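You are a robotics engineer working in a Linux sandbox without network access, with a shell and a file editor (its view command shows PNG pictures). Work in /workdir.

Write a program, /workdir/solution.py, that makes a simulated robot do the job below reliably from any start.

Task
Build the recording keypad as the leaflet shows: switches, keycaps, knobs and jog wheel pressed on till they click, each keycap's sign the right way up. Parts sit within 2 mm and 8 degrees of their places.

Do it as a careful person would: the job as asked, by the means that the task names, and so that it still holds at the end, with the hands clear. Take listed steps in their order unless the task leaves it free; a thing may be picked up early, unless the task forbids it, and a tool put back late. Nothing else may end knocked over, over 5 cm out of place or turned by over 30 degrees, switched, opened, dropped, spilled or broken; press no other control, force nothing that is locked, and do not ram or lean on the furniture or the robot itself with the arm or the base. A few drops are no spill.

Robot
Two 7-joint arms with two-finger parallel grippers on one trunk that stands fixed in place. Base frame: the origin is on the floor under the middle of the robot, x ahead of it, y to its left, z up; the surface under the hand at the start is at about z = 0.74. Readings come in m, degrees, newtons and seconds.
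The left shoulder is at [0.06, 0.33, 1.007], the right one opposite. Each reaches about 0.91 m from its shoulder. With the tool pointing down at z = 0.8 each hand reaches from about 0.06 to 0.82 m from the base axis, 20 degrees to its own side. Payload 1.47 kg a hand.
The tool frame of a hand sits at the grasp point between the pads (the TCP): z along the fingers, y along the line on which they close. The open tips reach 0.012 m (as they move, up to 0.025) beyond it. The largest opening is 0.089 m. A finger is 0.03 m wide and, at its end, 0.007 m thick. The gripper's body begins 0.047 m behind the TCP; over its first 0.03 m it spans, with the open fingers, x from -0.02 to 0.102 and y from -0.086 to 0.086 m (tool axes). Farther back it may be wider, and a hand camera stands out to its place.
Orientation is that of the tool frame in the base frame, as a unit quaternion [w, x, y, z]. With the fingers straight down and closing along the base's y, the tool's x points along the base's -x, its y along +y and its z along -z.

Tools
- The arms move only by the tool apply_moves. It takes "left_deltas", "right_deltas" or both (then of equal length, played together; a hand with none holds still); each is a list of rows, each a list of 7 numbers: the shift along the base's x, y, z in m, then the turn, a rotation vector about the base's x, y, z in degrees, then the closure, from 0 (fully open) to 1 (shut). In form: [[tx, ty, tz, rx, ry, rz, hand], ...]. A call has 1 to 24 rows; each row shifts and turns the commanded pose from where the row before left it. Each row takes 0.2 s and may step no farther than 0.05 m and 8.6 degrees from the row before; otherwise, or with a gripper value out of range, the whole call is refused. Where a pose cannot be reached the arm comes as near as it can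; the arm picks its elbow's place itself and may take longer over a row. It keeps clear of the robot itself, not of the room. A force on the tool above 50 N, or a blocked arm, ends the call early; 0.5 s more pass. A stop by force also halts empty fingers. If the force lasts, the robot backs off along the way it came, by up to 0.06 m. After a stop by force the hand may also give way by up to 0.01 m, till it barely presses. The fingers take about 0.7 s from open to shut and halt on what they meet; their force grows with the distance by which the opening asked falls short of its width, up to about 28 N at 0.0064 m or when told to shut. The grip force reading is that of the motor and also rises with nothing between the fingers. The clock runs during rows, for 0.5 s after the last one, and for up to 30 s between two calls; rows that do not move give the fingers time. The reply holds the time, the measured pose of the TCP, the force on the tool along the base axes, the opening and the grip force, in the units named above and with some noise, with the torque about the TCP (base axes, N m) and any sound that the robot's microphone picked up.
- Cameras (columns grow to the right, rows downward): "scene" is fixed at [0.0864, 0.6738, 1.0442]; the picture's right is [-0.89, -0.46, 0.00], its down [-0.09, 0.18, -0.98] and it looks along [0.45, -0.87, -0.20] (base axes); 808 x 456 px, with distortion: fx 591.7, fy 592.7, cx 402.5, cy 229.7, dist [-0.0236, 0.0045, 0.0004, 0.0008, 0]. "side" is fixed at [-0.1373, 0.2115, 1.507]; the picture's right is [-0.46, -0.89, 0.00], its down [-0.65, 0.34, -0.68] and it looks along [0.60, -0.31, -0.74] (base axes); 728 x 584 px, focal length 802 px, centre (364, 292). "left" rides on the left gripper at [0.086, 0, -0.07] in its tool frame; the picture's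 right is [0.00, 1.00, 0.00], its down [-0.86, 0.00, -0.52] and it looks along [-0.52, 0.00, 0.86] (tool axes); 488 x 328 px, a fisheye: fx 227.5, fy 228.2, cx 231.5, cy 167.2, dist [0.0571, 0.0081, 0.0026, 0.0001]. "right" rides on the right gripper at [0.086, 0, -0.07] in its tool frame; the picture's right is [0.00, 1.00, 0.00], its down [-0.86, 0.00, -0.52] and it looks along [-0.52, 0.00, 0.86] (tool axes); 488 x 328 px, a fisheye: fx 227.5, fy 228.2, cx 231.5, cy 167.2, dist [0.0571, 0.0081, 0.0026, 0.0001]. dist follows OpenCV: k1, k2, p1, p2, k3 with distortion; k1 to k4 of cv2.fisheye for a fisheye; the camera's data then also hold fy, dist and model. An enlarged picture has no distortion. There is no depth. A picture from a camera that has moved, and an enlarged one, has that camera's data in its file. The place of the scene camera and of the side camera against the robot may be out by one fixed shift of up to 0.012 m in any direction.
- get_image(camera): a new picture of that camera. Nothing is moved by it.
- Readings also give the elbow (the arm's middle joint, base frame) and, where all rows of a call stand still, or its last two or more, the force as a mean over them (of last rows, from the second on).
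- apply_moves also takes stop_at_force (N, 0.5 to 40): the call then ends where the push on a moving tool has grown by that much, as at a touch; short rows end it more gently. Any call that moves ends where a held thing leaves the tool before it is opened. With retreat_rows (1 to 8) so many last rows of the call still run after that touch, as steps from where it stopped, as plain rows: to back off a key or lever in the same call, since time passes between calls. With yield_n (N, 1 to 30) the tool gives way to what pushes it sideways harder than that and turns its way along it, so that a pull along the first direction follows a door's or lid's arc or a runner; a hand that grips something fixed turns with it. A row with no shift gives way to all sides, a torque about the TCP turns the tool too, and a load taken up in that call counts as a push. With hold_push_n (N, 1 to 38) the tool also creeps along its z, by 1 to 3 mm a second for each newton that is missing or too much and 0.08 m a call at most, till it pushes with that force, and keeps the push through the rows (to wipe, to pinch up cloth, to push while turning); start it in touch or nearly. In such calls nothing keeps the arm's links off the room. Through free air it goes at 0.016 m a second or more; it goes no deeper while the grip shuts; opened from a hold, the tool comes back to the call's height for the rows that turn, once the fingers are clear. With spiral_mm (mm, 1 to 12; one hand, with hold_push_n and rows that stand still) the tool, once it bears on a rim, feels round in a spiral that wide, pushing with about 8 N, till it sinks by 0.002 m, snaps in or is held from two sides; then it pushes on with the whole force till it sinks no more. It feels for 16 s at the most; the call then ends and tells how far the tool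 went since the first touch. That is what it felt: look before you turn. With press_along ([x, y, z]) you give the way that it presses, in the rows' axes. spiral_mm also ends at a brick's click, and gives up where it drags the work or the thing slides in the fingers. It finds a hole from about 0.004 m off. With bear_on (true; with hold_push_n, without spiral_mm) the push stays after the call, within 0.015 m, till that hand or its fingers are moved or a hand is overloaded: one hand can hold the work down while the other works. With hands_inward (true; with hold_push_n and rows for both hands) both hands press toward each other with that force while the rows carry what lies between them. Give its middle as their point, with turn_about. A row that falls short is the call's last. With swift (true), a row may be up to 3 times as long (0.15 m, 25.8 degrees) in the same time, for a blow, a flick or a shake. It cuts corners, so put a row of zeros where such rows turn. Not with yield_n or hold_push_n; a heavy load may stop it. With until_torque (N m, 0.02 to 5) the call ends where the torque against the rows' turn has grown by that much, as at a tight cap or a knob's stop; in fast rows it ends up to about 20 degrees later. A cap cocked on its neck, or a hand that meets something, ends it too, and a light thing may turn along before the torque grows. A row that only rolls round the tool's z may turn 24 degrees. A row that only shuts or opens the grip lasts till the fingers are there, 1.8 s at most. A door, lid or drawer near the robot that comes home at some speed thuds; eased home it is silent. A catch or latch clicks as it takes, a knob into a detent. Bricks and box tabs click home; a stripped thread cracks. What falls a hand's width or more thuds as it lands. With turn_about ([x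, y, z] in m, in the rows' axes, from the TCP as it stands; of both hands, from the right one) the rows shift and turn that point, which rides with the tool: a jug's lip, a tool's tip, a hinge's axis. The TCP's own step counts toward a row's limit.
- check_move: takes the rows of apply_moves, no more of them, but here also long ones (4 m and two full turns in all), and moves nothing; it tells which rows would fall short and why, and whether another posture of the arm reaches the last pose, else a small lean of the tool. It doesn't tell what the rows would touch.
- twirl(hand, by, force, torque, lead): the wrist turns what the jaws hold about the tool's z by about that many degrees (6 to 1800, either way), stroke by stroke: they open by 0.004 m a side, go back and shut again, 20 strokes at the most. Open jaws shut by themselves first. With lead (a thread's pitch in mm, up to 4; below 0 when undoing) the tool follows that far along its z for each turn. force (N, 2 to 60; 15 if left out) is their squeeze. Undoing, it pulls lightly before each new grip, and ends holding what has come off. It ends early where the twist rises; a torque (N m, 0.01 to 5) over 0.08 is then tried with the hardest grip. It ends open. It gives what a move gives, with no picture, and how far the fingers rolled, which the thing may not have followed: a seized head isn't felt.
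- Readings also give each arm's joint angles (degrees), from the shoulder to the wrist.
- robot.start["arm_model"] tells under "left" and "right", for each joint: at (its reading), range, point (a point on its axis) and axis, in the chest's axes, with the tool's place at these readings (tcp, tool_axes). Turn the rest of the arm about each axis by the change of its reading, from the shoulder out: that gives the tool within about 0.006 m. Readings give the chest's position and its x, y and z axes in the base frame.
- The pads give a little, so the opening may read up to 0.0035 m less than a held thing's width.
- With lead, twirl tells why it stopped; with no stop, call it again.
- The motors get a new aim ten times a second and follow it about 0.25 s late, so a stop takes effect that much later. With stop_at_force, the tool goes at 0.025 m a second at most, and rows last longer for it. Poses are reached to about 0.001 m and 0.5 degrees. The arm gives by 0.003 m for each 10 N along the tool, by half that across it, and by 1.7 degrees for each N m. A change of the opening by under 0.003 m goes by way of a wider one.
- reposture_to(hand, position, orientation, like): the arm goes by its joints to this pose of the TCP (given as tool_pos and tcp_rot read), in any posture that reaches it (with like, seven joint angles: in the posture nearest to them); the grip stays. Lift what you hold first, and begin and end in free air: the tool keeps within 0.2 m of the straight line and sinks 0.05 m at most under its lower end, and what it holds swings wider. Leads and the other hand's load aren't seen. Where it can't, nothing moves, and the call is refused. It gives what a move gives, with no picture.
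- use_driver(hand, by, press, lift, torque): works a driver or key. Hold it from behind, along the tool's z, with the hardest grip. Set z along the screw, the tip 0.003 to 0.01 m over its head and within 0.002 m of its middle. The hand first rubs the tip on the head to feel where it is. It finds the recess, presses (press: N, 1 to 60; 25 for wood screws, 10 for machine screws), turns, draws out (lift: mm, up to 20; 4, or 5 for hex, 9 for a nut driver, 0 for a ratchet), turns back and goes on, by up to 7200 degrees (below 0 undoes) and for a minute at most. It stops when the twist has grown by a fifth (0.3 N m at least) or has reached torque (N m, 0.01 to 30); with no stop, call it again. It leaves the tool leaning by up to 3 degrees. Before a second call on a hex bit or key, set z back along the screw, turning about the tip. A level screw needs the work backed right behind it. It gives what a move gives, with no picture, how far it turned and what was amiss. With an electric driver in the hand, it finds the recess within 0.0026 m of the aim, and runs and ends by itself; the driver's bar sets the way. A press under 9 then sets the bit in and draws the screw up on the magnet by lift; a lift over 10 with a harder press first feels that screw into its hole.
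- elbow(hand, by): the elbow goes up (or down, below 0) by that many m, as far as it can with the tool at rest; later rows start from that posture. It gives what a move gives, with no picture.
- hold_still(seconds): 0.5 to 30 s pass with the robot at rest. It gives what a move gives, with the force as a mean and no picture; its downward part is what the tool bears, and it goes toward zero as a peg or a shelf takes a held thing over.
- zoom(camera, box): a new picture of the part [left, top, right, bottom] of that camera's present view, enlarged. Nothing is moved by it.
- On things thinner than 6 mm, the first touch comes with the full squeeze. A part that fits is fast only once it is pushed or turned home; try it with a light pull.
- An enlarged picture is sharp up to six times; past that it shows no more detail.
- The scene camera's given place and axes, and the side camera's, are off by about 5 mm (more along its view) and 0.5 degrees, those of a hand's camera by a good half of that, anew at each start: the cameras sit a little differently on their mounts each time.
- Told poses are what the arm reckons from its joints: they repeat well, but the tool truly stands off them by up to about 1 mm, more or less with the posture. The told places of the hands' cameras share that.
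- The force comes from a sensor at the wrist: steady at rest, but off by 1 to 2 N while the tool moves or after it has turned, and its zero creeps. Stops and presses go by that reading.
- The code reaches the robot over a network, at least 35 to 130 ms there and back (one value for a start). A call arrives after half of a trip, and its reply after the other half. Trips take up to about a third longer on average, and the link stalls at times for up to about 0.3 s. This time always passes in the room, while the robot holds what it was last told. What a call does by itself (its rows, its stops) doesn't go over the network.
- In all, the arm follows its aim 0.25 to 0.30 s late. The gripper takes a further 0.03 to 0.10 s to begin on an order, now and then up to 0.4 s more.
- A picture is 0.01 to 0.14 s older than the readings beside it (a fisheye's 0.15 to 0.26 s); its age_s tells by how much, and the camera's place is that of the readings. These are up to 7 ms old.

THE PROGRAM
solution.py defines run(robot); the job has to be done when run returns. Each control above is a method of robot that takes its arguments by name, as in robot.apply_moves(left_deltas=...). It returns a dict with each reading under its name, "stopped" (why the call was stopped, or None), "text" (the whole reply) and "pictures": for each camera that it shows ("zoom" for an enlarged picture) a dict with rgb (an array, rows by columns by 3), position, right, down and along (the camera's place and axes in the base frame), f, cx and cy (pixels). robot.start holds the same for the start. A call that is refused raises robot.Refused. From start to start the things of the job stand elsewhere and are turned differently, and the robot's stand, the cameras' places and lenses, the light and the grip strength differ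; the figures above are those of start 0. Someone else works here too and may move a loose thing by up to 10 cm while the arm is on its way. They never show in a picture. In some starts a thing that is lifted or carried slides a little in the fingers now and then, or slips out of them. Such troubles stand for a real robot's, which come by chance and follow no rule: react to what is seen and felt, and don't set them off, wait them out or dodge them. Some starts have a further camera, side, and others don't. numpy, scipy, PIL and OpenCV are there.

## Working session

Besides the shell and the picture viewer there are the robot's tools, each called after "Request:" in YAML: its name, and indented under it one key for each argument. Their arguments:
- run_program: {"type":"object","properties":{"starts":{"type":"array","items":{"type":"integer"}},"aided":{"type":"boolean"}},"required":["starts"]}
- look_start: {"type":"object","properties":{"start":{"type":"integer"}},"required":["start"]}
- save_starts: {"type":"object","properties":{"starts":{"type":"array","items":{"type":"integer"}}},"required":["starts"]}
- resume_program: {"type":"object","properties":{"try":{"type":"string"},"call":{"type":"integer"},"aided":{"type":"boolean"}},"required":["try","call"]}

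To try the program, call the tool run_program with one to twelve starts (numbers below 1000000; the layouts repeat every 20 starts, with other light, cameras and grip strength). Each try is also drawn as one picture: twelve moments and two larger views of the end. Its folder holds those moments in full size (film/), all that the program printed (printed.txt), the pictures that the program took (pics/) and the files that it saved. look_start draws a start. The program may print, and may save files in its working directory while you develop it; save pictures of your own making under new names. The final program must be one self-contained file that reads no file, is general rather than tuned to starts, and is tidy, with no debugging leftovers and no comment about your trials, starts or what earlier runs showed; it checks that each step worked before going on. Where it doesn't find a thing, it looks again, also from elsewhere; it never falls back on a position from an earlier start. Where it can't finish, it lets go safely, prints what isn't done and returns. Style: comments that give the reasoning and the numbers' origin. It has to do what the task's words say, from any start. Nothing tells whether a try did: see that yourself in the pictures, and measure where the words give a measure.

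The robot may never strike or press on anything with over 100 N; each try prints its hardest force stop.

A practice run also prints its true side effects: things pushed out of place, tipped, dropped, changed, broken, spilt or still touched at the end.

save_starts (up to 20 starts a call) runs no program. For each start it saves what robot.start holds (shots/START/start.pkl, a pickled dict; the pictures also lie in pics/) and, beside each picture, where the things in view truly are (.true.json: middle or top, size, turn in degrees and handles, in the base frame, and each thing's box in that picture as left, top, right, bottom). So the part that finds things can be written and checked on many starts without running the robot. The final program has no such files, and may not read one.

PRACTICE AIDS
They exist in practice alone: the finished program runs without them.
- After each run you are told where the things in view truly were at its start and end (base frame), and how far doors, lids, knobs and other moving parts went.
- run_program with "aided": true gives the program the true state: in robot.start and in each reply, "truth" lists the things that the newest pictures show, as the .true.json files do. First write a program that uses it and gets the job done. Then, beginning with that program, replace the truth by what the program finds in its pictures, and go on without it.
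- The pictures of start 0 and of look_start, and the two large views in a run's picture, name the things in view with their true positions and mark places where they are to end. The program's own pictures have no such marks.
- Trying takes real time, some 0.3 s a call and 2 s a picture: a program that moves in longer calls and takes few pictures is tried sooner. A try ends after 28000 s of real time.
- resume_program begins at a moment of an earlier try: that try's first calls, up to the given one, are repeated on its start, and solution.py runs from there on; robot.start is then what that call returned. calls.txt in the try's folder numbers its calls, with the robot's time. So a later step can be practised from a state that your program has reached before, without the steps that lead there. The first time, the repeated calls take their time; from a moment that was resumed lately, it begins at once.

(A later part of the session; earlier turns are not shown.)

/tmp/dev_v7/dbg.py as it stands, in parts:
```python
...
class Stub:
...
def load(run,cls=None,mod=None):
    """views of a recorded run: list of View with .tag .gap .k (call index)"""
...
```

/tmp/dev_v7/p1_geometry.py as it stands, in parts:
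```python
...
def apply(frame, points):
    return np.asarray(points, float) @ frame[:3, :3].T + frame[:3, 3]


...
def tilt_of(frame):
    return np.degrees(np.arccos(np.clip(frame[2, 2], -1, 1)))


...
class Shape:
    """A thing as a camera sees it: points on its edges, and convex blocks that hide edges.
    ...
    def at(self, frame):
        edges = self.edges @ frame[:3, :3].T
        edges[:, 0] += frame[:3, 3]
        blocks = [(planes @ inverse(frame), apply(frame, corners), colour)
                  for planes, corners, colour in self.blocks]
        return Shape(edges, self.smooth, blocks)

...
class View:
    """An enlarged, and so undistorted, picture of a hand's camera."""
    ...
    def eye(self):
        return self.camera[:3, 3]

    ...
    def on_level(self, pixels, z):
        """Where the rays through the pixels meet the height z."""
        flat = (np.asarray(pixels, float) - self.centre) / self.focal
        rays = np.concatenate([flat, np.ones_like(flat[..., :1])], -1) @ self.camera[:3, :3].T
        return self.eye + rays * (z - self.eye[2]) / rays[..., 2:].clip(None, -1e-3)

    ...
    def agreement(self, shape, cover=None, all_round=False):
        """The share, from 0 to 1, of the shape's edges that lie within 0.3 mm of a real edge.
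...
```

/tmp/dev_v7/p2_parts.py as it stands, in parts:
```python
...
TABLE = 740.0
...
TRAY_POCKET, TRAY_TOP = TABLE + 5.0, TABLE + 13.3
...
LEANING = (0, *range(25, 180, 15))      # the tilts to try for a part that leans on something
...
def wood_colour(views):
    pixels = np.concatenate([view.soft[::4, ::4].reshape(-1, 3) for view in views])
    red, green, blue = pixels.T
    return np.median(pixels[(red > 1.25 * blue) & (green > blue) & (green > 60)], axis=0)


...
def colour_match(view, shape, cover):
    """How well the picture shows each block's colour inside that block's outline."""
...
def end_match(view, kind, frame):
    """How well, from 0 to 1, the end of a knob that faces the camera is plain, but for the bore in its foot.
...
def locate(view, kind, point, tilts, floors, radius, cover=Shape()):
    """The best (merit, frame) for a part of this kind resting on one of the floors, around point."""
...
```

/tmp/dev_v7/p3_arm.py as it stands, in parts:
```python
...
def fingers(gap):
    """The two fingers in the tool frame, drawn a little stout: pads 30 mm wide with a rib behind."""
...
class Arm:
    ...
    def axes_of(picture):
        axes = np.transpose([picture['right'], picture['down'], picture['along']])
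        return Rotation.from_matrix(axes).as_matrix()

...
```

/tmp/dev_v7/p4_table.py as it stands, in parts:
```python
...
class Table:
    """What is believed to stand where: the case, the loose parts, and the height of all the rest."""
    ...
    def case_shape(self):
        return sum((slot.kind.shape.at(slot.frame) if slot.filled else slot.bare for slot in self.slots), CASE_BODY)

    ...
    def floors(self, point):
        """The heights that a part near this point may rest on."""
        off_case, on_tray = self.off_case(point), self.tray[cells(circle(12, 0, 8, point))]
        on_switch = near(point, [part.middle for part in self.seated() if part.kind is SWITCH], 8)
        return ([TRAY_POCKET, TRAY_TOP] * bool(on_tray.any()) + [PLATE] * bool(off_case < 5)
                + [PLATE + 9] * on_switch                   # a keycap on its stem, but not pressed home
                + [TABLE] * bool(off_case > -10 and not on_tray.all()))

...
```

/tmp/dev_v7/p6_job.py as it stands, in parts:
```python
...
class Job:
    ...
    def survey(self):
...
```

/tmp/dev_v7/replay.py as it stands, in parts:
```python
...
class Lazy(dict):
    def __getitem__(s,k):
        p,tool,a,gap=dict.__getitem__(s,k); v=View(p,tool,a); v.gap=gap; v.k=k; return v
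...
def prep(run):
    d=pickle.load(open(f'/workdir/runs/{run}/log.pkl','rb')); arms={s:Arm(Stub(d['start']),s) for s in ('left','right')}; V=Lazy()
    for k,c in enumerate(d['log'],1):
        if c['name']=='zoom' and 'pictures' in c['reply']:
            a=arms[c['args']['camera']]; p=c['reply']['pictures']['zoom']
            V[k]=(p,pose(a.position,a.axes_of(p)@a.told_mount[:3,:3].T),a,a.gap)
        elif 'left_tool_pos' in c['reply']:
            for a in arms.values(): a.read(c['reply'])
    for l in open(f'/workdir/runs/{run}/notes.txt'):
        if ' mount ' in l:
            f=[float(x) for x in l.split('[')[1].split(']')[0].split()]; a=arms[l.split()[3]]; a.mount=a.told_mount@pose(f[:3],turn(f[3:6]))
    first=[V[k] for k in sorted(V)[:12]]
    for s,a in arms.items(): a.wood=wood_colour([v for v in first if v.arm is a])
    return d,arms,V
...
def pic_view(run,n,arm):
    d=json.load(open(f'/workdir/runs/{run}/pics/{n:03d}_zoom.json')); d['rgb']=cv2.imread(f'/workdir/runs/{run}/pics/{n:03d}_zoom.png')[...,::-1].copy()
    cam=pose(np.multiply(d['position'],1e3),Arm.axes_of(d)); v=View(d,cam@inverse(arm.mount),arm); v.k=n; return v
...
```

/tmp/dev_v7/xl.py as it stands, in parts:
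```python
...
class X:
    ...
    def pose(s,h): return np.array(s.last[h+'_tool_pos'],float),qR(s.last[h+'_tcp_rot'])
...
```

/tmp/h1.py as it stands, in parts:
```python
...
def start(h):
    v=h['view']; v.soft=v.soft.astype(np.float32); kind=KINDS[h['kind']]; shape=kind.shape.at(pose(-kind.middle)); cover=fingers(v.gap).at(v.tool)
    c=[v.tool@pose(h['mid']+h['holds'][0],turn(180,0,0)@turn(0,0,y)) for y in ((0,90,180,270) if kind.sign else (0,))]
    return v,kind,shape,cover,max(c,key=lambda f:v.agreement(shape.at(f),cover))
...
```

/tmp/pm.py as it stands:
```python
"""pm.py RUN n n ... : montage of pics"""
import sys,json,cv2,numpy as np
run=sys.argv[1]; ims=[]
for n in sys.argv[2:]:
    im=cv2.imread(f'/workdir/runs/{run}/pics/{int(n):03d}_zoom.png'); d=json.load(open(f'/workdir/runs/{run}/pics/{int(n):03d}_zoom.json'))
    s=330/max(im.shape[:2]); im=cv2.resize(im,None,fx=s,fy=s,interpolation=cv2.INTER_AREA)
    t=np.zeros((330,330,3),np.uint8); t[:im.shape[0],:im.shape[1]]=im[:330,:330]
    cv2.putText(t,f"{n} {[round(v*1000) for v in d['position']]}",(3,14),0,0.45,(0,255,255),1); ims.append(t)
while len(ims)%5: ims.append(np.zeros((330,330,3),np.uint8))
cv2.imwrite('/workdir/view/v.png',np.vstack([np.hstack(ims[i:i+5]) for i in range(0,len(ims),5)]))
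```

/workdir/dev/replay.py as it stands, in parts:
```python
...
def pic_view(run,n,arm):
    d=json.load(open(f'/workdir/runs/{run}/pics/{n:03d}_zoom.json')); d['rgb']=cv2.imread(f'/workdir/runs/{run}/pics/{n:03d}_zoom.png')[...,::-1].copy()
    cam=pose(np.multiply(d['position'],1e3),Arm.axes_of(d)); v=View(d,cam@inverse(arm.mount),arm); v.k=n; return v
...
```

View /workdir/view/v.png

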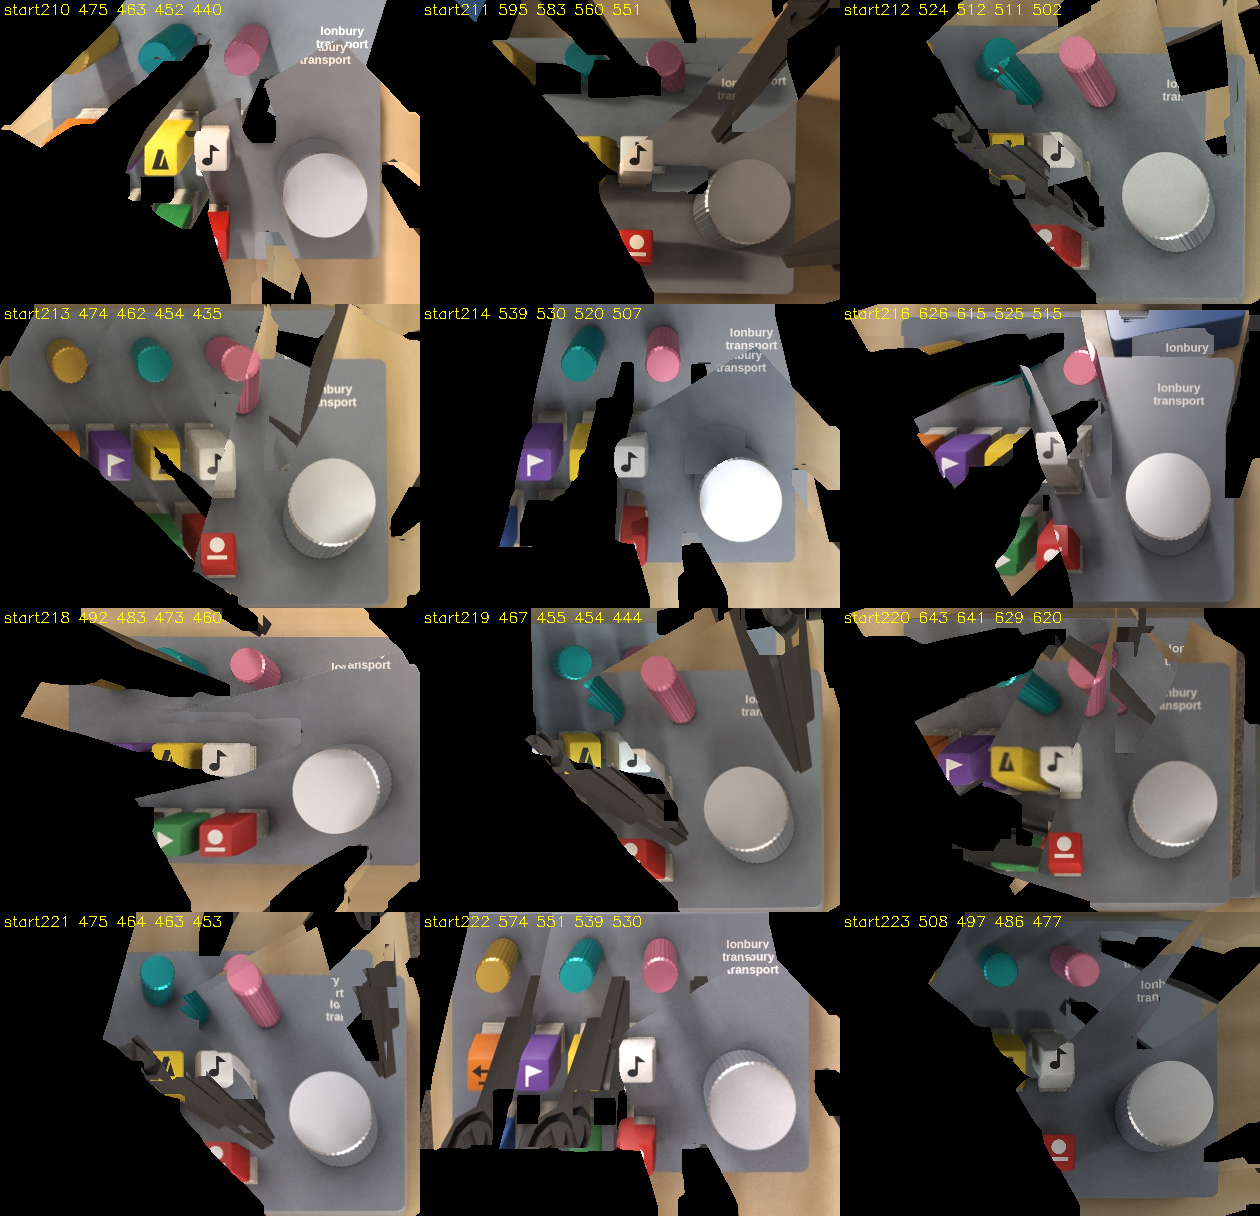

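```bash
cd /workdir; for r in 020_start211 020_start220; do echo $r; grep -n "reposture" runs/$r/calls.txt | awk '{print $1,$2}' | tr '\n' ' '; echo; ls runs/$r/pics | grep png | tr '\n' ' ' | sed 's/_zoom.png//g' | tail -c 700; echo; done; head -30 runs/020_start211/calls.txt | cut -c1-150; cat runs/020_start211/pics/551_zoom.json
```

```text
020_start211
2:2 6.8 4:4 9.9 15:15 19.7 34:34 53.8 154:154 242.2 233:233 354.6 389:389 575.0 400:400 584.4 433:433 639.9 444:444 651.0 516:516 770.0 551:551 821.1 
000_left.png 000_right.png 000_scene.png 000_side.png 008 009 011 012 014 015 020 021 024 025 027 028 031 033 036 038 045 047 050 052 055 061 062 075 078 084 085 097 099 105 113 119 120 133 136 141 142 154 157 162 163 176 181 187 188 198 201 206 214 219 220 231 233 239 246 252 253 262 267 272 273 281 283 288 289 301 303 310 311 320 322 329 330 340 342 348 349 359 361 368 369 378 381 388 389 401 403 408 409 421 423 432 433 435 436 438 439 443 444 446 447 449 450 453 458 459 466 468 478 479 481 482 484 485 489 490 492 493 495 496 499 504 511 516 524 529 530 542 544 550 551 560 564 569 577 582 583 595 
020_start220
2:2 7.1 4:4 10.5 15:15 20.2 34:34 55.2 104:104 177.6 115:115 186.6 228:228 375.7 332:332 529.5 343:343 540.4 354:354 578.7 443:443 714.3 454:454 724.7 465:465 745.1 474:474 771.2 485:485 781.0 575:575 913.9 598:598 954.6 
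ft.png 000_right.png 000_scene.png 000_side.png 008 009 011 012 014 015 020 021 024 025 027 028 031 033 036 038 045 047 050 052 055 061 062 072 075 081 082 094 096 102 103 113 116 126 127 129 130 133 134 138 139 141 142 144 145 148 153 154 165 168 173 174 183 185 191 192 201 204 209 210 222 224 230 237 243 244 256 261 268 269 276 279 285 286 298 300 306 307 318 320 326 327 339 341 347 348 358 360 371 372 374 375 377 378 383 384 386 387 389 390 396 401 402 414 415 427 429 434 435 447 449 455 456 464 467 473 480 488 489 491 492 494 495 499 500 502 503 505 506 512 520 521 523 524 526 527 531 532 534 535 537 538 541 546 553 558 565 571 572 584 586 591 592 601 603 609 610 620 624 629 630 641 643 
1 0.9 s apply_moves
2 6.8 s reposture_to
3 7.8 s apply_moves
4 9.9 s reposture_to
5 11.9 s apply_moves
6 11.9 s zoom
7 12.0 s zoom
8 14.0 s apply_moves
9 14.1 s zoom
10 14.2 s zoom
11 16.2 s apply_moves
12 16.3 s zoom
13 16.3 s zoom
14 17.2 s apply_moves
15 19.7 s reposture_to
16 21.7 s apply_moves
17 21.8 s zoom
18 21.9 s zoom
19 23.9 s apply_moves
20 23.9 s zoom
21 24.0 s zoom
22 26.0 s apply_moves
23 26.1 s zoom
24 26.2 s zoom
25 32.7 s apply_moves
26 32.7 s zoom
27 36.8 s apply_moves
28 36.9 s zoom
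29 41.0 s apply_moves
30 41.1 s zoom
{"position": [0.3732, -0.103, 0.8908], "right": [-0.8179, 0.5753, -0.0044], "down": [0.4905, 0.7013, 0.5173], "along": [0.3007, 0.421, -0.8558], "f": 551.7, "cx": 248.3, "cy": 221.1, "age_s": 0.19}
```

```bash
cd /workdir; timeout 60 python3 /tmp/pm.py 020_start211 421 423 432 433 453 458 459 466 468 499; cp view/v.png view/a.png; timeout 60 python3 /tmp/pm.py 020_start220 464 467 473 480 512 541 546 553 558 565; python3 -c "
import cv2,numpy as np
cv2.imwrite('view/v.png',np.vstack([cv2.imread('view/a.png'),cv2.imread('view/v.png')]))"; sed -n 378,400p runs/020_start211/calls.txt | tr '\n' ';'; echo; sed -n 425,476p runs/020_start220/calls.txt | tr '\n' ';'
```

```text
378 551.0 s apply_moves;379 552.0 s apply_moves;380 553.2 s apply_moves;381 553.3 s zoom;382 557.1 s apply_moves;383 557.2 s zoom;384 563.1 s apply_moves;385 564.1 s apply_moves;386 566.8 s apply_moves;387 568.2 s apply_moves;388 570.0 s apply_moves;389 575.0 s reposture_to;390 576.8 s apply_moves;391 576.9 s zoom;392 576.9 s zoom;393 579.0 s apply_moves;394 579.0 s zoom;395 579.1 s zoom;396 581.1 s apply_moves;397 581.2 s zoom;398 581.3 s zoom;399 582.1 s apply_moves;400 584.4 s reposture_to;
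425 676.6 s zoom;426 682.4 s apply_moves;427 684.1 s apply_moves;428 686.5 s apply_moves;429 687.7 s apply_moves;430 691.8 s apply_moves;431 691.9 s zoom;432 693.4 s apply_moves;433 694.8 s apply_moves;434 696.1 s apply_moves;435 697.1 s apply_moves;436 698.6 s apply_moves;437 701.3 s apply_moves;438 701.4 s zoom;439 704.4 s apply_moves;440 707.1 s apply_moves;441 708.5 s apply_moves;442 710.2 s apply_moves;443 714.3 s reposture_to;444 716.5 s apply_moves;445 716.6 s zoom;446 716.7 s zoom;447 718.8 s apply_moves;448 718.9 s zoom;449 719.0 s zoom;450 721.0 s apply_moves;451 721.1 s zoom;452 721.2 s zoom;453 722.1 s apply_moves;454 724.7 s reposture_to;455 727.5 s apply_moves;456 727.6 s zoom;457 727.7 s zoom;458 729.8 s apply_moves;459 729.9 s zoom;460 730.0 s zoom;461 732.1 s apply_moves;462 732.2 s zoom;463 732.3 s zoom;464 742.5 s apply_moves;465 745.1 s reposture_to;466 751.3 s apply_moves;467 753.5 s apply_moves;468 753.7 s zoom;469 759.5 s apply_moves;470 761.1 s apply_moves;471 763.8 s apply_moves;472 765.3 s apply_moves;473 767.5 s apply_moves;474 771.2 s reposture_to;475 773.0 s apply_moves;476 773.1 s zoom;
```

View /workdir/view/v.png

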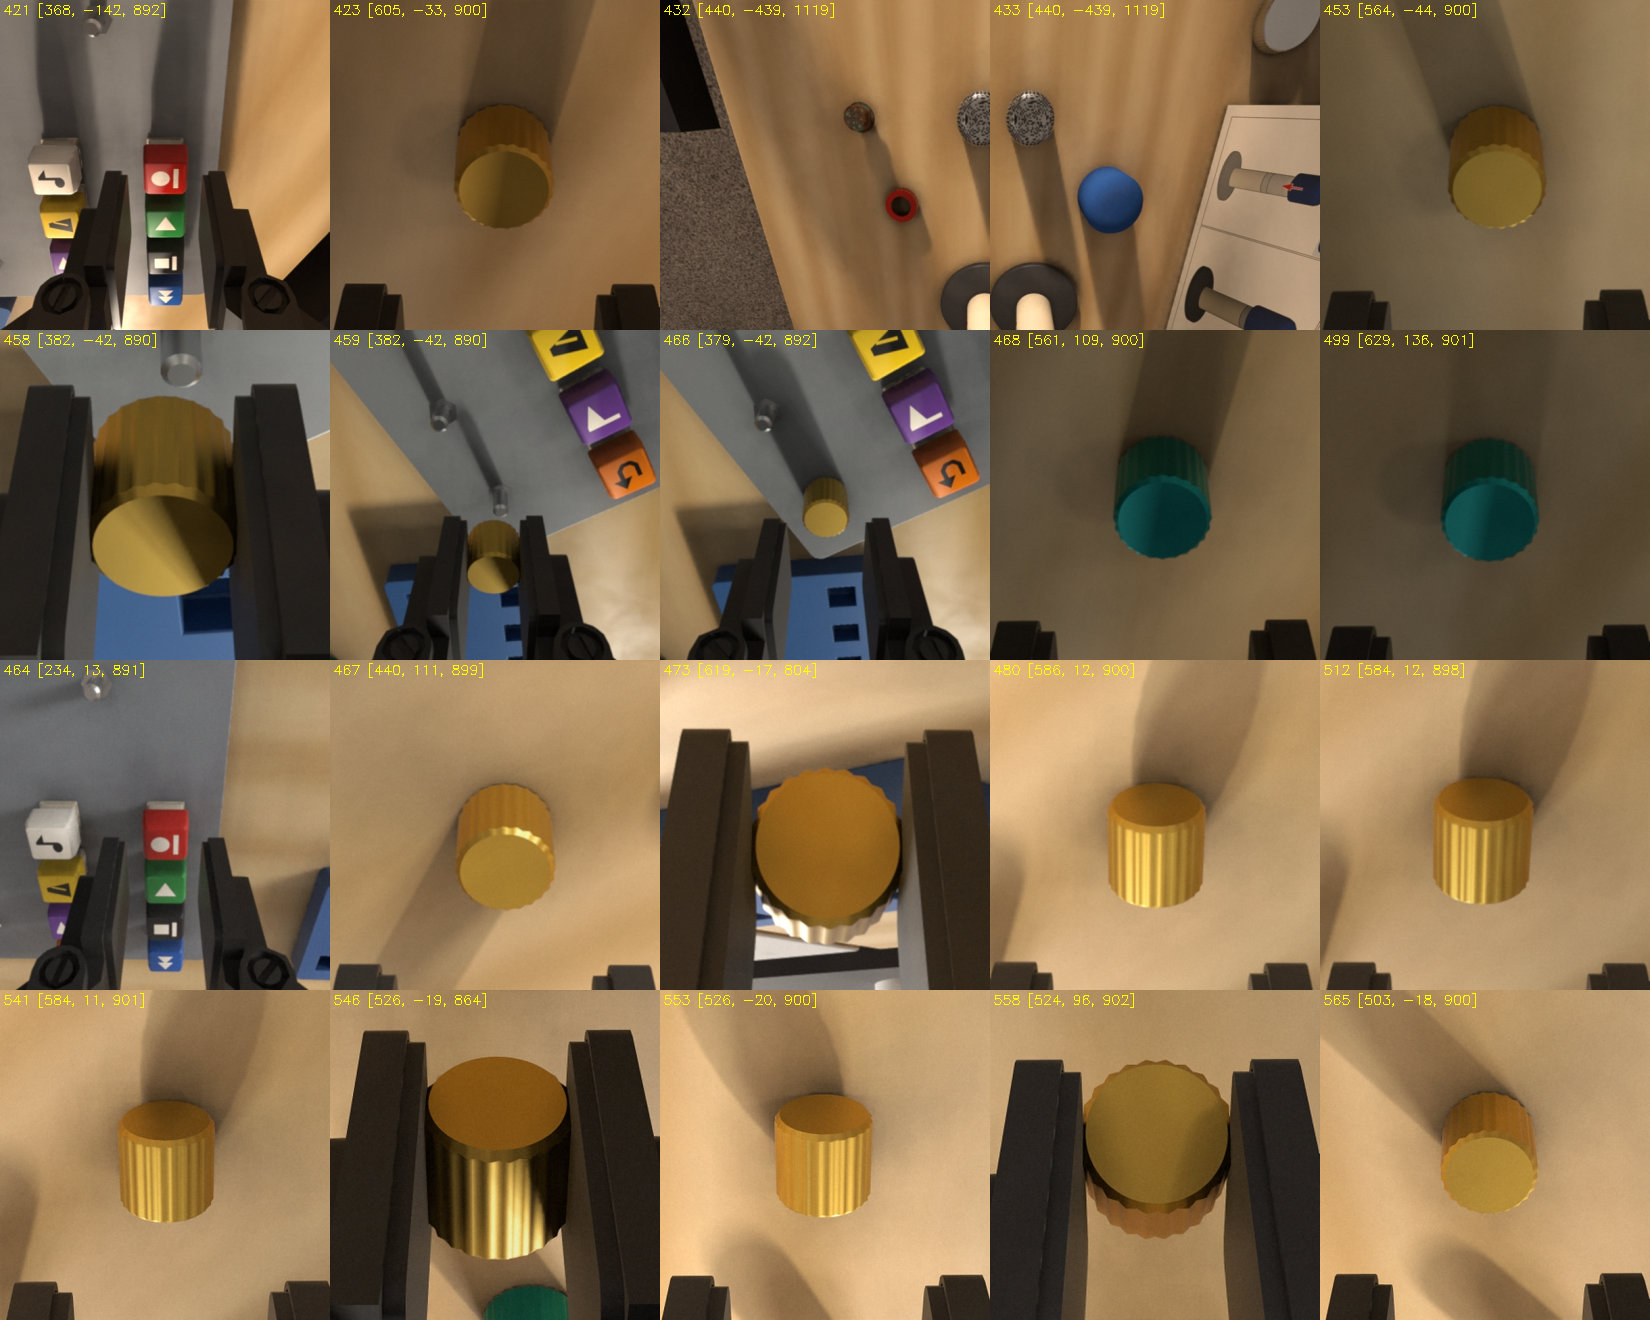

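```bash
cd /workdir; cat > dev/picview.py <<'EOF'
"""Views from the pics/ of a final-build try (practice only)"""
import sys,json,glob,cv2; sys.path.insert(0,'/workdir/dev')
from p6_job import *
class A: mount=np.eye(4); wood=None
def view_of(run,n,arm):
    d=json.load(open(f'/workdir/runs/{run}/pics/{n:03d}_zoom.json')); d['rgb']=cv2.imread(f'/workdir/runs/{run}/pics/{n:03d}_zoom.png')[...,::-1].copy()
    return View(d,pose(np.multiply(d['position'],1e3),Arm.axes_of(d)),arm)
def arm_of(run,side):
    a=A(); ns=sorted(int(f.split('/')[-1].split('_')[0]) for f in glob.glob(f'/workdir/runs/{run}/pics/*_zoom.json'))
    a.wood=wood_colour([view_of(run,n,a) for n in (ns[:6] if side=='right' else ns[6:12])]); return a
KINDS={s.kind.name:s.kind for s in Table().slots}
EOF
cat > /tmp/t1.py <<'EOF'
import sys; sys.path.insert(0,'/workdir/dev')
from picview import *
import p2_parts as P
k=KINDS['gold knob']
for run,n,side in ('020_start220',467,'left'),('020_start211',423,'left'),('020_start211',453,'left'),('020_start220',565,'left'):
  for side in 'left','right':
    a=arm_of(run,side); v=view_of(run,n,a); p=v.on_level(v.size/2,TABLE+8)
    for t in 0,90,180:
        s,f=locate(v,k,p,(t,),[TABLE],14)
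        sh=k.shape if t==0 else k.body
        print(run,n,side,t,round(s,2),'agree',round(v.agreement(sh.at(f),None,t>0),2),'col',round(colour_match(v,sh.at(f),Shape()),2),'end',round(end_match(v,k,f),2),apply(f,k.middle).round(1))
EOF
timeout 250 python3 /tmp/t1.py
```

```text
020_start220 467 left 0 0.58 agree 0.58 col 0.97 end 1.0 [522.9  65.8 748.5]
020_start220 467 left 90 0.46 agree 0.46 col 0.93 end 1.0 [522.   66.2 748.8]
020_start220 467 left 180 0.31 agree 0.51 col 0.97 end 0.6 [522.   66.2 748.5]
020_start220 467 right 0 0.58 agree 0.58 col 0.97 end 1.0 [522.9  65.8 748.5]
020_start220 467 right 90 0.46 agree 0.46 col 0.93 end 1.0 [522.   66.2 748.8]
020_start220 467 right 180 0.31 agree 0.51 col 0.97 end 0.6 [522.   66.2 748.5]
020_start211 423 left 0 0.45 agree 0.75 col 0.96 end 0.6 [561.7  40.9 748.5]
020_start211 423 left 90 0.44 agree 0.44 col 0.89 end 1.0 [562.3  40.2 748.8]
020_start211 423 left 180 0.52 agree 0.52 col 0.95 end 1.0 [562.2  40.4 748.5]
020_start211 423 right 0 0.45 agree 0.75 col 0.97 end 0.6 [561.7  40.9 748.5]
020_start211 423 right 90 0.44 agree 0.44 col 0.89 end 1.0 [562.3  40.2 748.8]
020_start211 423 right 180 0.52 agree 0.52 col 0.96 end 1.0 [562.2  40.4 748.5]
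020_start211 453 left 0 0.74 agree 0.74 col 0.95 end 1.0 [563.3  41.4 748.5]
020_start211 453 left 90 0.38 agree 0.38 col 0.87 end 1.0 [563.4  40.9 748.8]
020_start211 453 left 180 0.32 agree 0.54 col 0.94 end 0.6 [563.3  40.8 748.5]
020_start211 453 right 0 0.74 agree 0.74 col 0.84 end 1.0 [563.3  41.4 748.5]
020_start211 453 right 90 0.38 agree 0.38 col 0.78 end 1.0 [563.4  40.9 748.8]
020_start211 453 right 180 0.32 agree 0.54 col 0.83 end 0.6 [563.3  40.8 748.5]
020_start220 565 left 0 0.65 agree 0.65 col 0.97 end 1.0 [516.5  66.2 748.5]
020_start220 565 left 90 0.41 agree 0.41 col 0.9 end 1.0 [516.3  65.6 748.8]
020_start220 565 left 180 0.31 agree 0.52 col 0.96 end 0.6 [516.7  65.5 748.5]
020_start220 565 right 0 0.65 agree 0.65 col 0.97 end 1.0 [516.5  66.2 748.5]
020_start220 565 right 90 0.41 agree 0.41 col 0.9 end 1.0 [516.3  65.6 748.8]
020_start220 565 right 180 0.31 agree 0.52 col 0.96 end 0.6 [516.7  65.5 748.5]
```

```bash
cd /workdir; cat > /tmp/t2.py <<'EOF'
import sys; sys.path.insert(0,'/workdir/dev')
from picview import *
k=KINDS['gold knob']
for run,n,side in ('020_start220',467,'left'),('020_start220',565,'left'),('020_start211',423,'left'):
    a=arm_of(run,side); v=view_of(run,n,a); p=v.on_level(v.size/2,TABLE+8)
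    for fl in [TABLE],np.arange(TABLE-3,TABLE+20,10),np.arange(TABLE-3,TRAY_TOP+20,10):
        s,f=locate(v,k,p,LEANING,fl,14)
        print(run,n,fl,round(s,2),round(tilt_of(f)),apply(f,k.middle).round(1))
    for dz in -4,-2,0,2,4:
        print(dz,[round(locate(v,k,p,(t,),[TABLE+dz],14)[0],2) for t in (0,90,180)])
EOF
timeout 400 python3 /tmp/t2.py; cp runs/020_start220/pics/467_zoom.png view/v.png; ls runs | tr '\n' ' '
```

```text
020_start220 467 [740.0] 0.78 1 [520.6  66.7 751.8]
020_start220 467 [737. 747. 757.] 0.76 1 [520.9  66.5 751.1]
020_start220 467 [737. 747. 757. 767.] 0.76 1 [520.9  66.5 751.1]
-4 [0.43, np.float64(0.47), np.float64(0.21)]
-2 [0.5, np.float64(0.51), np.float64(0.25)]
0 [0.58, np.float64(0.46), np.float64(0.31)]
2 [0.73, np.float64(0.46), np.float64(0.35)]
4 [0.77, np.float64(0.39), np.float64(0.34)]
020_start220 565 [740.0] 0.73 1 [516.4  64.6 750.9]
020_start220 565 [737. 747. 757.] 0.74 1 [516.3  64.  752. ]
020_start220 565 [737. 747. 757. 767.] 0.74 1 [516.3  64.  752. ]
-4 [0.5, np.float64(0.43), np.float64(0.21)]
-2 [0.58, np.float64(0.43), np.float64(0.27)]
0 [0.65, np.float64(0.41), np.float64(0.31)]
2 [0.71, np.float64(0.38), np.float64(0.3)]
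4 [0.71, np.float64(0.26), np.float64(0.29)]
020_start211 423 [740.0] 0.57 174 [561.8  40.7 747.3]
020_start211 423 [737. 747. 757.] 0.57 175 [561.6  41.7 746. ]
020_start211 423 [737. 747. 757. 767.] 0.57 175 [561.6  41.7 746. ]
-4 [0.3, 0.47, np.float64(0.39)]
-2 [0.39, 0.45, np.float64(0.48)]
0 [0.45, np.float64(0.44), np.float64(0.52)]
2 [0.47, np.float64(0.39), np.float64(0.49)]
4 [0.45, np.float64(0.33), np.float64(0.46)]
002_start0 003_start0 004_start0 005_start0 006_start0 007_start20 008_start2 008_start20 008_start8 009_start8 010_start2 011_start2 011_start8 012_start0 012_start1 012_start20 012_start3 012_start4 012_start5 013_start10 013_start11 013_start12 013_start13 013_start14 013_start15 013_start16 013_start17 013_start18 013_start6 013_start7 013_start9 014_start19 014_start36 015_start10 015_start11 015_start12 015_start13 015_start14 015_start16 015_start18 015_start22 015_start28 015_start36 016_start41 016_start43 016_start44 016_start45 016_start47 016_start49 017_start100 017_start101 017_start102 017_start103 017_start104 017_start105 017_start106 017_start107 017_start108 017_start109 017_start115 017_start117 018_start41 018_start43 018_start44 018_start45 018_start47 018_start49 019_start47 020_start210 020_start211 020_start212 020_start213 020_start214 020_start216 020_start218 020_start219 020_start220 020_start221 020_start222 020_start223 
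```

View /workdir/view/v.png

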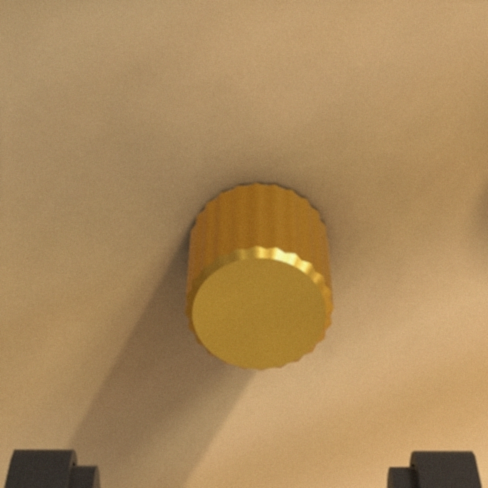

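```bash
cd /workdir; cat dev/replay.py dev/rec.py; grep -h "inspect.*\(knob\|wheel\)" runs/01[3-8]*/notes.txt | wc -l; grep "inspect.*\(knob\|wheel\)" runs/017*/notes.txt | sed 's/runs\///; s/\/notes.txt//' | cut -c1-130; du -sh runs; df -h /workdir | tail -1
```

```text
"""lazy access to a recorded run's pictures as Views"""
import sys,re; sys.path.insert(0,'/workdir/dev')
from dbg import *
from p6_job import *
class Lazy(dict):
    def __getitem__(s,k):
        p,tool,a,gap=dict.__getitem__(s,k); v=View(p,tool,a); v.gap=gap; v.k=k; return v
    def tool(s,k): return dict.__getitem__(s,k)[1]
def surveys(V):
    ks=sorted(V); out=[]; i=0
    while i+11<len(ks):
        if all(V.tool(k)[2,3]>1000 for k in ks[i:i+12]): out.append(ks[i:i+12]); i+=12
        else: i+=1
    return out
def prep(run):
    d=pickle.load(open(f'/workdir/runs/{run}/log.pkl','rb')); arms={s:Arm(Stub(d['start']),s) for s in ('left','right')}; V=Lazy()
    for k,c in enumerate(d['log'],1):
        if c['name']=='zoom' and 'pictures' in c['reply']:
            a=arms[c['args']['camera']]; p=c['reply']['pictures']['zoom']
            V[k]=(p,pose(a.position,a.axes_of(p)@a.told_mount[:3,:3].T),a,a.gap)
        elif 'left_tool_pos' in c['reply']:
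            for a in arms.values(): a.read(c['reply'])
    for l in open(f'/workdir/runs/{run}/notes.txt'):
        if ' mount ' in l:
            f=[float(x) for x in l.split('[')[1].split(']')[0].split()]; a=arms[l.split()[3]]; a.mount=a.told_mount@pose(f[:3],turn(f[3:6]))
    first=[V[k] for k in sorted(V)[:12]]
    for s,a in arms.items(): a.wood=wood_colour([v for v in first if v.arm is a])
    return d,arms,V
KINDS={s.kind.name:s.kind for s in sum(leaflet_steps(),[])}
def stored(run):
    D=pickle.load(open(f'/workdir/data/{run}.pkl','rb')); out=[]
    for S in D['S']:
        arms={s:FakeArm() for s in D['mount']}
        for s,a in arms.items(): a.mount=D['mount'][s]
        views=[View(p,t,arms[s]) for p,t,s in S]
        for a in arms.values(): a.wood=wood_colour([v for v in views if v.arm is a])
        out.append(views)
    return out
import json
def pic_view(run,n,arm):
    d=json.load(open(f'/workdir/runs/{run}/pics/{n:03d}_zoom.json')); d['rgb']=cv2.imread(f'/workdir/runs/{run}/pics/{n:03d}_zoom.png')[...,::-1].copy()
    cam=pose(np.multiply(d['position'],1e3),Arm.axes_of(d)); v=View(d,cam@inverse(arm.mount),arm); v.k=n; return v
def pic_survey(run,ns):
    arms=[FakeArm(),FakeArm()]; views=[pic_view(run,n,arms[i//6]) for i,n in enumerate(ns)]
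    for a in arms: a.wood=wood_colour([v for v in views if v.arm is a])
    return views,arms
import pickle,time,numpy as np
class Rec:
    """wraps the robot: logs every call"""
    def __init__(s,robot):
        s._r=robot; s.start=robot.start; s.Refused=robot.Refused; s.log=[]; s.t0=time.time(); s.tag=None
    def __getattr__(s,name):
        f=getattr(s._r,name)
        def g(**k):
            r=f(**k); s.log.append(dict(name=name,args=k,reply=r,tag=s.tag)); s.last=r; return r
        return g
    def save(s,fn='log.pkl'):
        pickle.dump(dict(start=s.start,log=s.log),open(fn,'wb'))
def extra(text):
    return [l for l in text.split('\n') if l and not l.startswith(('left_','right_','chest','time_s','left joints','right joints'))]
352
017_start100:518 t862 inspect gold knob 0.7 (([518.1,  65.2, 748.5]), 0, 0) 
017_start100:534 t883 inspect teal knob 0.71 (([505. , 139.9, 748.5]), 0, 0) 
017_start100:555 t919 inspect pink knob 0.68 (([549.8, 232.7, 748.5]), 0, 0) 
017_start100:576 t953 inspect jog wheel 0.81 (([ 678. , -306.5,  748. ]), 0, 0) 
017_start101:354 t533 inspect gold knob 0.67 (([643.2, 370.8, 748.5]), 0, 0) 
017_start101:372 t557 inspect teal knob 0.75 (([670.7, 280.4, 748.5]), 0, 0) 
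017_start101:391 t582 inspect pink knob 0.74 (([731.5, 347. , 748.5]), 0, 0) 
017_start101:410 t613 inspect jog wheel 0.81 (([ 676.5, -158.9,  747.8]), 0, 0) 
017_start102:377 t550 inspect gold knob 0.79 (([586.1, 170.9, 748.5]), 0, 0) 
017_start102:396 t573 inspect teal knob 0.79 (([687.3, 104.1, 748.5]), 0, 0) 
017_start102:415 t597 inspect pink knob 0.82 (([657.9, 292.6, 748.5]), 0, 0) 
017_start102:433 t627 inspect jog wheel 0.78 (([ 633.5, -196.8,  748. ]), 0, 0) 
017_start103:391 t597 inspect gold knob 0.82 (([597.6, 247.5, 748.5]), 0, 0) 
017_start103:409 t620 inspect teal knob 0.8 (([444.6, 130.9, 748.5]), 0, 0) 
017_start103:428 t643 inspect pink knob 0.81 (([576.6, 329.1, 748.5]), 0, 0) 
017_start103:449 t675 inspect jog wheel 0.76 (([ 577.9, -258. ,  748. ]), 0, 0) 
017_start104:352 t515 inspect gold knob 0.8 (([532.7, 277.5, 748.5]), 0, 0) 
017_start104:370 t538 inspect teal knob 0.77 (([611.1, 283.5, 748.5]), 0, 0) 
017_start104:388 t562 inspect pink knob 0.77 (([570.5, 355.4, 748.5]), 0, 0) 
017_start104:408 t595 inspect jog wheel 0.8 (([ 583.2, -119.8,  748. ]), 0, 0) 
017_start105:389 t619 inspect gold knob 0.79 (([565.3, 323.2, 748.5]), 0, 0) 
017_start105:408 t641 inspect teal knob 0.76 (([535.6, 218.2, 748.5]), 0, 0) 
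017_start105:427 t663 inspect pink knob 0.69 (([691.7, 312.2, 748.5]), 0, 0) 
017_start105:448 t696 inspect jog wheel 0.81 (([ 602.4, -251.1,  748. ]), 0, 0) 
017_start106:343 t473 inspect gold knob 0.73 (([667.5, 109.4, 748.5]), 0, 0) 
017_start106:360 t496 inspect teal knob 0.74 (([626.1, 130.1, 748.5]), 0, 0) 
017_start106:378 t520 inspect pink knob 0.74 (([620.2, 200.5, 748.5]), 0, 0) 
017_start106:397 t549 inspect jog wheel 0.78 (([ 669.7, -292.9,  748. ]), 0, 0) 
017_start107:431 t731 inspect gold knob 0.77 (([490.1,  59.2, 748.5]), 0, 0) 
017_start107:450 t755 inspect teal knob 0.8 (([465.5, -36.9, 748.5]), 0, 0) 
017_start107:469 t780 inspect pink knob 0.76 (([549.8, 132.6, 748.5]), 0, 0) 
017_start107:488 t806 inspect jog wheel 0.79 (([ 593. , -333.2,  748. ]), 0, 0) 
017_start108:457 t682 inspect gold knob 0.79 (([542.4, 234.9, 748.5]), 0, 0) 
017_start108:473 t702 inspect teal knob 0.8 (([493.1, 188. , 748.5]), 0, 0) 
017_start108:492 t724 inspect pink knob 0.81 (([506. , 336.6, 748.5]), 0, 0) 
017_start108:512 t755 inspect jog wheel 0.8 (([ 619.6, -279.4,  748. ]), 0, 0) 
017_start109:362 t548 inspect gold knob 0.79 (([494.4, 388.5, 748.5]), 0, 0) 
017_start109:381 t570 inspect teal knob 0.77 (([493.4, 334.8, 748.5]), 0, 0) 
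017_start109:400 t593 inspect pink knob 0.77 (([618.4, 462.9, 748.5]), 0, 0) 
017_start109:413 t615 inspect pink knob 0.66 (([303.6,  87.7, 748.5]), 0, 0) 
017_start109:431 t639 inspect jog wheel 0.68 (([ 563.9, -105.3,  747.8]), 0, 0) 
017_start115:423 t642 inspect gold knob 0.79 (([643. , 321.9, 748.5]), 0, 0) 
017_start115:441 t668 inspect teal knob 0.81 (([678.4, 242.8, 748.5]), 0, 0) 
017_start115:460 t691 inspect pink knob 0.81 (([597.1, 371.3, 748.5]), 0, 0) 
017_start115:479 t715 inspect jog wheel 0.75 (([702. , -52.4, 748. ]), 0, 0) 
017_start115:491 t734 inspect jog wheel 0.81 (([ 544.7, -142.3,  747.9]), 0, 0) 
017_start117:389 t596 inspect gold knob 0.78 (([609.7, 210.3, 748.5]), 0, 0) 
017_start117:408 t620 inspect teal knob 0.83 (([596.7,  52.7, 748.5]), 0, 0) 
017_start117:425 t642 inspect pink knob 0.75 (([656.4, 285.4, 748.5]), 0, 0) 
017_start117:445 t673 inspect jog wheel 0.77 (([ 663.2, -197.9,  748. ]), 0, 0) 
13G	runs
/dev/vda        252G   15G   67G  19% /
```

```bash
cd /workdir; cat > /tmp/cz.py <<'EOF'
"""cz.py RUN a b : calls with their picture numbers"""
import sys,glob,json
run=sys.argv[1]; a,b=map(int,sys.argv[2:4])
ns=sorted(int(f.split('/')[-1].split('_')[0]) for f in glob.glob(f'/workdir/runs/{run}/pics/*_zoom.json')); i=0; t0=0
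for l in open(f'/workdir/runs/{run}/calls.txt'):
    w=l.split(); k=int(w[0]); t=float(w[1]); s=''
    if w[3]=='zoom':
        d=json.load(open(f'/workdir/runs/{run}/pics/{ns[i]:03d}_zoom.json')); s=f"pic {ns[i]} {[round(v*1e3) for v in d['position']]} along {d['along']}"; i+=1
    if a<=k<=b: print(k,t,f'{t-t0:.1f}',w[3],s)
    t0=t
EOF
python3 /tmp/cz.py 020_start220 418 445; sed -n '/^51[0-9] /p;/^52[0-9] /p' runs/017_start100/notes.txt | cut -c1-200
```

```text
418 668.5 1.4 apply_moves 
419 669.4 0.9 apply_moves 
420 670.2 0.8 apply_moves 
421 671.2 1.0 apply_moves 
422 672.5 1.3 apply_moves 
423 672.6 0.1 zoom pic 464 [234, 13, 891] along [0.5153, 0.0047, -0.857]
424 676.5 3.9 apply_moves 
425 676.6 0.1 zoom pic 467 [440, 111, 899] along [0.4503, -0.2607, -0.8539]
426 682.4 5.8 apply_moves 
427 684.1 1.7 apply_moves 
428 686.5 2.4 apply_moves 
429 687.7 1.2 apply_moves 
430 691.8 4.1 apply_moves 
431 691.9 0.1 zoom pic 473 [619, -17, 804] along [-0.6941, 0.5819, -0.4239]
432 693.4 1.5 apply_moves 
433 694.8 1.4 apply_moves 
434 696.1 1.3 apply_moves 
435 697.1 1.0 apply_moves 
436 698.6 1.5 apply_moves 
437 701.3 2.7 apply_moves 
438 701.4 0.1 zoom pic 480 [586, 12, 900] along [-0.398, 0.3327, -0.8549]
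439 704.4 3.0 apply_moves 
440 707.1 2.7 apply_moves 
441 708.5 1.4 apply_moves 
442 710.2 1.7 apply_moves 
443 714.3 4.1 reposture_to 
444 716.5 2.2 apply_moves 
445 716.6 0.1 zoom pic 488 [501, -378, 1119] along [-0.0001, -0.5244, -0.8515]
512 t856 press True [0.  0.2] [ 0.3 -0.1 -0.4] [-1.2 -1.6  5.5] False
516 t859 case 0.68 [325.8 -33.4 761.8] -178.3
516 t859 home red keycap 0.74 [-0.1 -0.  -0. ] -0.2
518 t862 inspect gold knob 0.7 (([518.1,  65.2, 748.5]), 0, 0) 
518 t862 plan right 0.2 seat [518.  65. 770.] tw 109 lean 0 [395. -78. 762.] 115 [ 0.   0.  21.5]
521 t868 grip 17.5 [-0.1  0.4  0.1] [-112  -46  146   92   32   52 -128]
523 t871 hold 0.85 [-0.3 -0.1 -0. ] [-0.  -0.3 -0. ] gap 17.5
524 t871 case 0.73 [325.8 -33.5 761.9] -178.3
528 t876 press True [-0.2  0. ] [ 0.4 -0.6  0.2] [-0.8 -3.7  9. ] False
```

```bash
cd /workdir; python3 /tmp/cz.py 020_start220 24 45 | grep -v apply; cat > /tmp/t3.py <<'EOF'
import sys; sys.path.insert(0,'/workdir/dev')
from replay import *
import p6_job as J
np.set_printoptions(suppress=True,precision=2,linewidth=200)
J.note=lambda *a: print(*a)
run='020_start220'
d=pickle.load(open('/workdir/shots/0/start.pkl','rb'))
job=Job(Stub(d)); job.travel=lambda *a: None
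ns=sorted(int(f.split('/')[-1].split('_')[0]) for f in __import__('glob').glob(f'/workdir/runs/{run}/pics/*_zoom.json'))
it=iter(ns)
def mk(arm):
    def zoom(*a):
        n=next(it); m=arm.mount; arm.mount=arm.told_mount; v=pic_view(run,n,arm); arm.mount=m; return v
    arm.zoom=arm.look=zoom; arm.move=lambda *a,**k: True
for a in job.arms: mk(a)
job.park=lambda a: None
job.survey()
k=KINDS['gold knob']; T=job.table
for a in job.arms:
    m=a.mount; a.mount=a.told_mount; v=pic_view(run,467,a); a.mount=m
    p=[q for q in T.parts if q.kind is k][0].middle; print(a.side,p,T.floors(p))
    cover=fingers(24.5).at(v.tool)+T.case_shape().at(T.case)
    for t in 0,90,180:
        for fl in T.floors(p):
            s,f=locate(v,k,p,(t,),[fl],14,cover); print(t,fl,round(s,2),apply(f,k.middle))
    s,f=locate(v,k,p,LEANING,np.arange(TABLE-3,TABLE+20,10),14,cover); print('lean',s,tilt_of(f))
EOF
timeout 500 python3 /tmp/t3.py
```

```text
24 27.0 0.1 zoom pic 28 [500, 0, 1121] along [0.0041, 0.5175, -0.8557]
26 33.7 0.1 zoom pic 31 [276, -19, 931] along [0.5129, -0.047, -0.8572]
28 37.9 0.1 zoom pic 33 [356, -112, 982] along [0.0397, 0.5149, -0.8563]
30 42.2 0.2 zoom pic 36 [448, -32, 932] along [-0.5177, 0.0424, -0.8545]
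32 46.4 0.1 zoom pic 38 [369, 60, 963] along [-0.039, -0.5134, -0.8573]
34 55.2 5.6 reposture_to 
36 60.6 0.1 zoom pic 45 [276, -25, 932] along [0.5156, 0.0002, -0.8568]
38 64.8 0.1 zoom pic 47 [362, 61, 981] along [0.0026, -0.5207, -0.8537]
40 69.1 0.1 zoom pic 50 [448, -24, 932] along [-0.5148, -0.0036, -0.8573]
42 73.3 0.1 zoom pic 52 [362, -111, 962] along [0.0, 0.5121, -0.8589]
44 99.3 0.1 zoom pic 55 [414, -3, 899] along [-0.2722, 0.4403, -0.8556]
mount left 4 [-1.67  0.43  1.35 -0.06  0.1   0.09  0.95  2.39  0.15] 0.25
mount right 4 [ 0.27 -2.21 -4.34 -0.1  -0.26 -0.06 -1.46  3.12 -0.08] 0.3
survey [324.42 -32.18 762.  ] -178.8 teal k:0.69@506,140 purple:0.67@335,-147 pink k:0.65@551,233 red ke:0.63@462,-89 green :0.60@543,-302 jog wh:0.60@675,-305 switch:0.59@388,115 switch:0.58@438,145 white :0.57@523,-76 switch:0.56@370,69 switch:0.54@262,135 switch:0.53@438,175 black :0.53@463,-393 switch:0.53@305,82 gold k:0.53@519,66 yellow:0.52@492,-229 switch:0.52@546,171 orange:0.52@429,-321 blue k:0.52@501,-182 switch:0.51@536,24Traceback (most recent call last):
  File "/tmp/t3.py", line 21, in <module>
    p=[q for q in T.parts if q.kind is k][0].middle; print(a.side,p,T.floors(p))
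      ~~~~~~~~~~~~~~~~~~~~~~~~~~~~~~~~~~~^^^
IndexError: list index out of range
```

```bash
cd /workdir; sed -i "s/^k=KINDS\['gold knob'\]; T=job.table/T=job.table; k=[s.kind for s in T.slots if s.kind.name=='gold knob'][0]/" /tmp/t3.py; timeout 500 python3 /tmp/t3.py | cut -c1-200; python3 /tmp/cz.py 020_start220 350 425 | grep -v apply | awk '{print $1,$4,$6,$7,$8,$9}' | tr '\n' ';'
```

```text
mount left 4 [-1.67  0.43  1.35 -0.06  0.1   0.09  0.95  2.39  0.15] 0.25
mount right 4 [ 0.27 -2.21 -4.34 -0.1  -0.26 -0.06 -1.46  3.12 -0.08] 0.3
survey [324.42 -32.18 762.  ] -178.8 teal k:0.69@506,140 purple:0.67@335,-147 pink k:0.65@551,233 red ke:0.63@462,-89 green :0.60@543,-302 jog wh:0.60@675,-305 switch:0.59@388,115 switch:0.58@438,145 
right [518.83  65.98 748.51] [740.0]
0 740.0 0.52 [520.26  65.92 748.51]
90 740.0 0.5 [519.92  66.68 748.77]
180 740.0 0.22 [520.21  66.9  748.51]
lean 0.7834254298897017 0.7199302112934501
left [518.83  65.98 748.51] [740.0]
0 740.0 0.65 [522.42  63.92 748.51]
90 740.0 0.44 [521.77  64.72 748.79]
180 740.0 0.34 [521.93  64.54 748.51]
lean 0.7736553996555368 1.2327476128145007
351 zoom 389 [562, -50, 1120];352 zoom 390 [562, -50, 1120];354 reposture_to    ;357 zoom 396 [458, -392, 900];362 zoom 401 [456, 17, 886];363 zoom 402 [456, 17, 886];374 zoom 414 [457, 19, 885];375 zoom 415 [457, 19, 885];387 zoom 427 [455, 18, 892];389 zoom 429 [582, -224, 899];394 zoom 434 [429, 16, 887];395 zoom 435 [429, 16, 887];406 zoom 447 [427, 17, 891];408 zoom 449 [549, -72, 900];414 zoom 455 [231, 13, 888];415 zoom 456 [231, 13, 888];423 zoom 464 [234, 13, 891];425 zoom 467 [440, 111, 899];
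```

```bash
cd /workdir; cat > /tmp/collect.py <<'EOF'
"""collect close looks of knobs and wheel with the calibrated camera -> data/knobs.pkl"""
import sys,glob; sys.path.insert(0,'/workdir/dev')
from replay import *
out=[]
for r in sorted(glob.glob('/workdir/runs/01[3-8]*')):
    run=r.split('/')[-1]
    try: L=[l for l in open(r+'/notes.txt') if ' inspect ' in l and ('knob' in l or 'wheel' in l) and 'None' not in l]
    except OSError: continue
    if not L: continue
    d,arms,V=prep(run)
    for l in L:
        k=int(l.split()[0]); name=' '.join(l.split()[3:5])
        if k not in V: continue
        v=V[k]; p,tool,a,gap=dict.__getitem__(V,k)
        mid=[float(x) for x in l.split('[')[1].split(']')[0].split(',')]; tilt=int(l.split(')')[-2].split(',')[-1])
        ok,buf=cv2.imencode('.png',p['rgb'])
        out.append(dict(run=run,k=k,name=name,score=float(l.split()[5]),mid=mid,tilt=tilt,png=buf,p={q:p[q] for q in('f','cx','cy')},camera=v.camera,tool=tool,wood=a.wood,gap=gap))
    del d,V
pickle.dump(out,open('/workdir/data/knobs.pkl','wb')); print(len(out))
EOF
timeout 570 python3 /tmp/collect.py
```

```text
352
```

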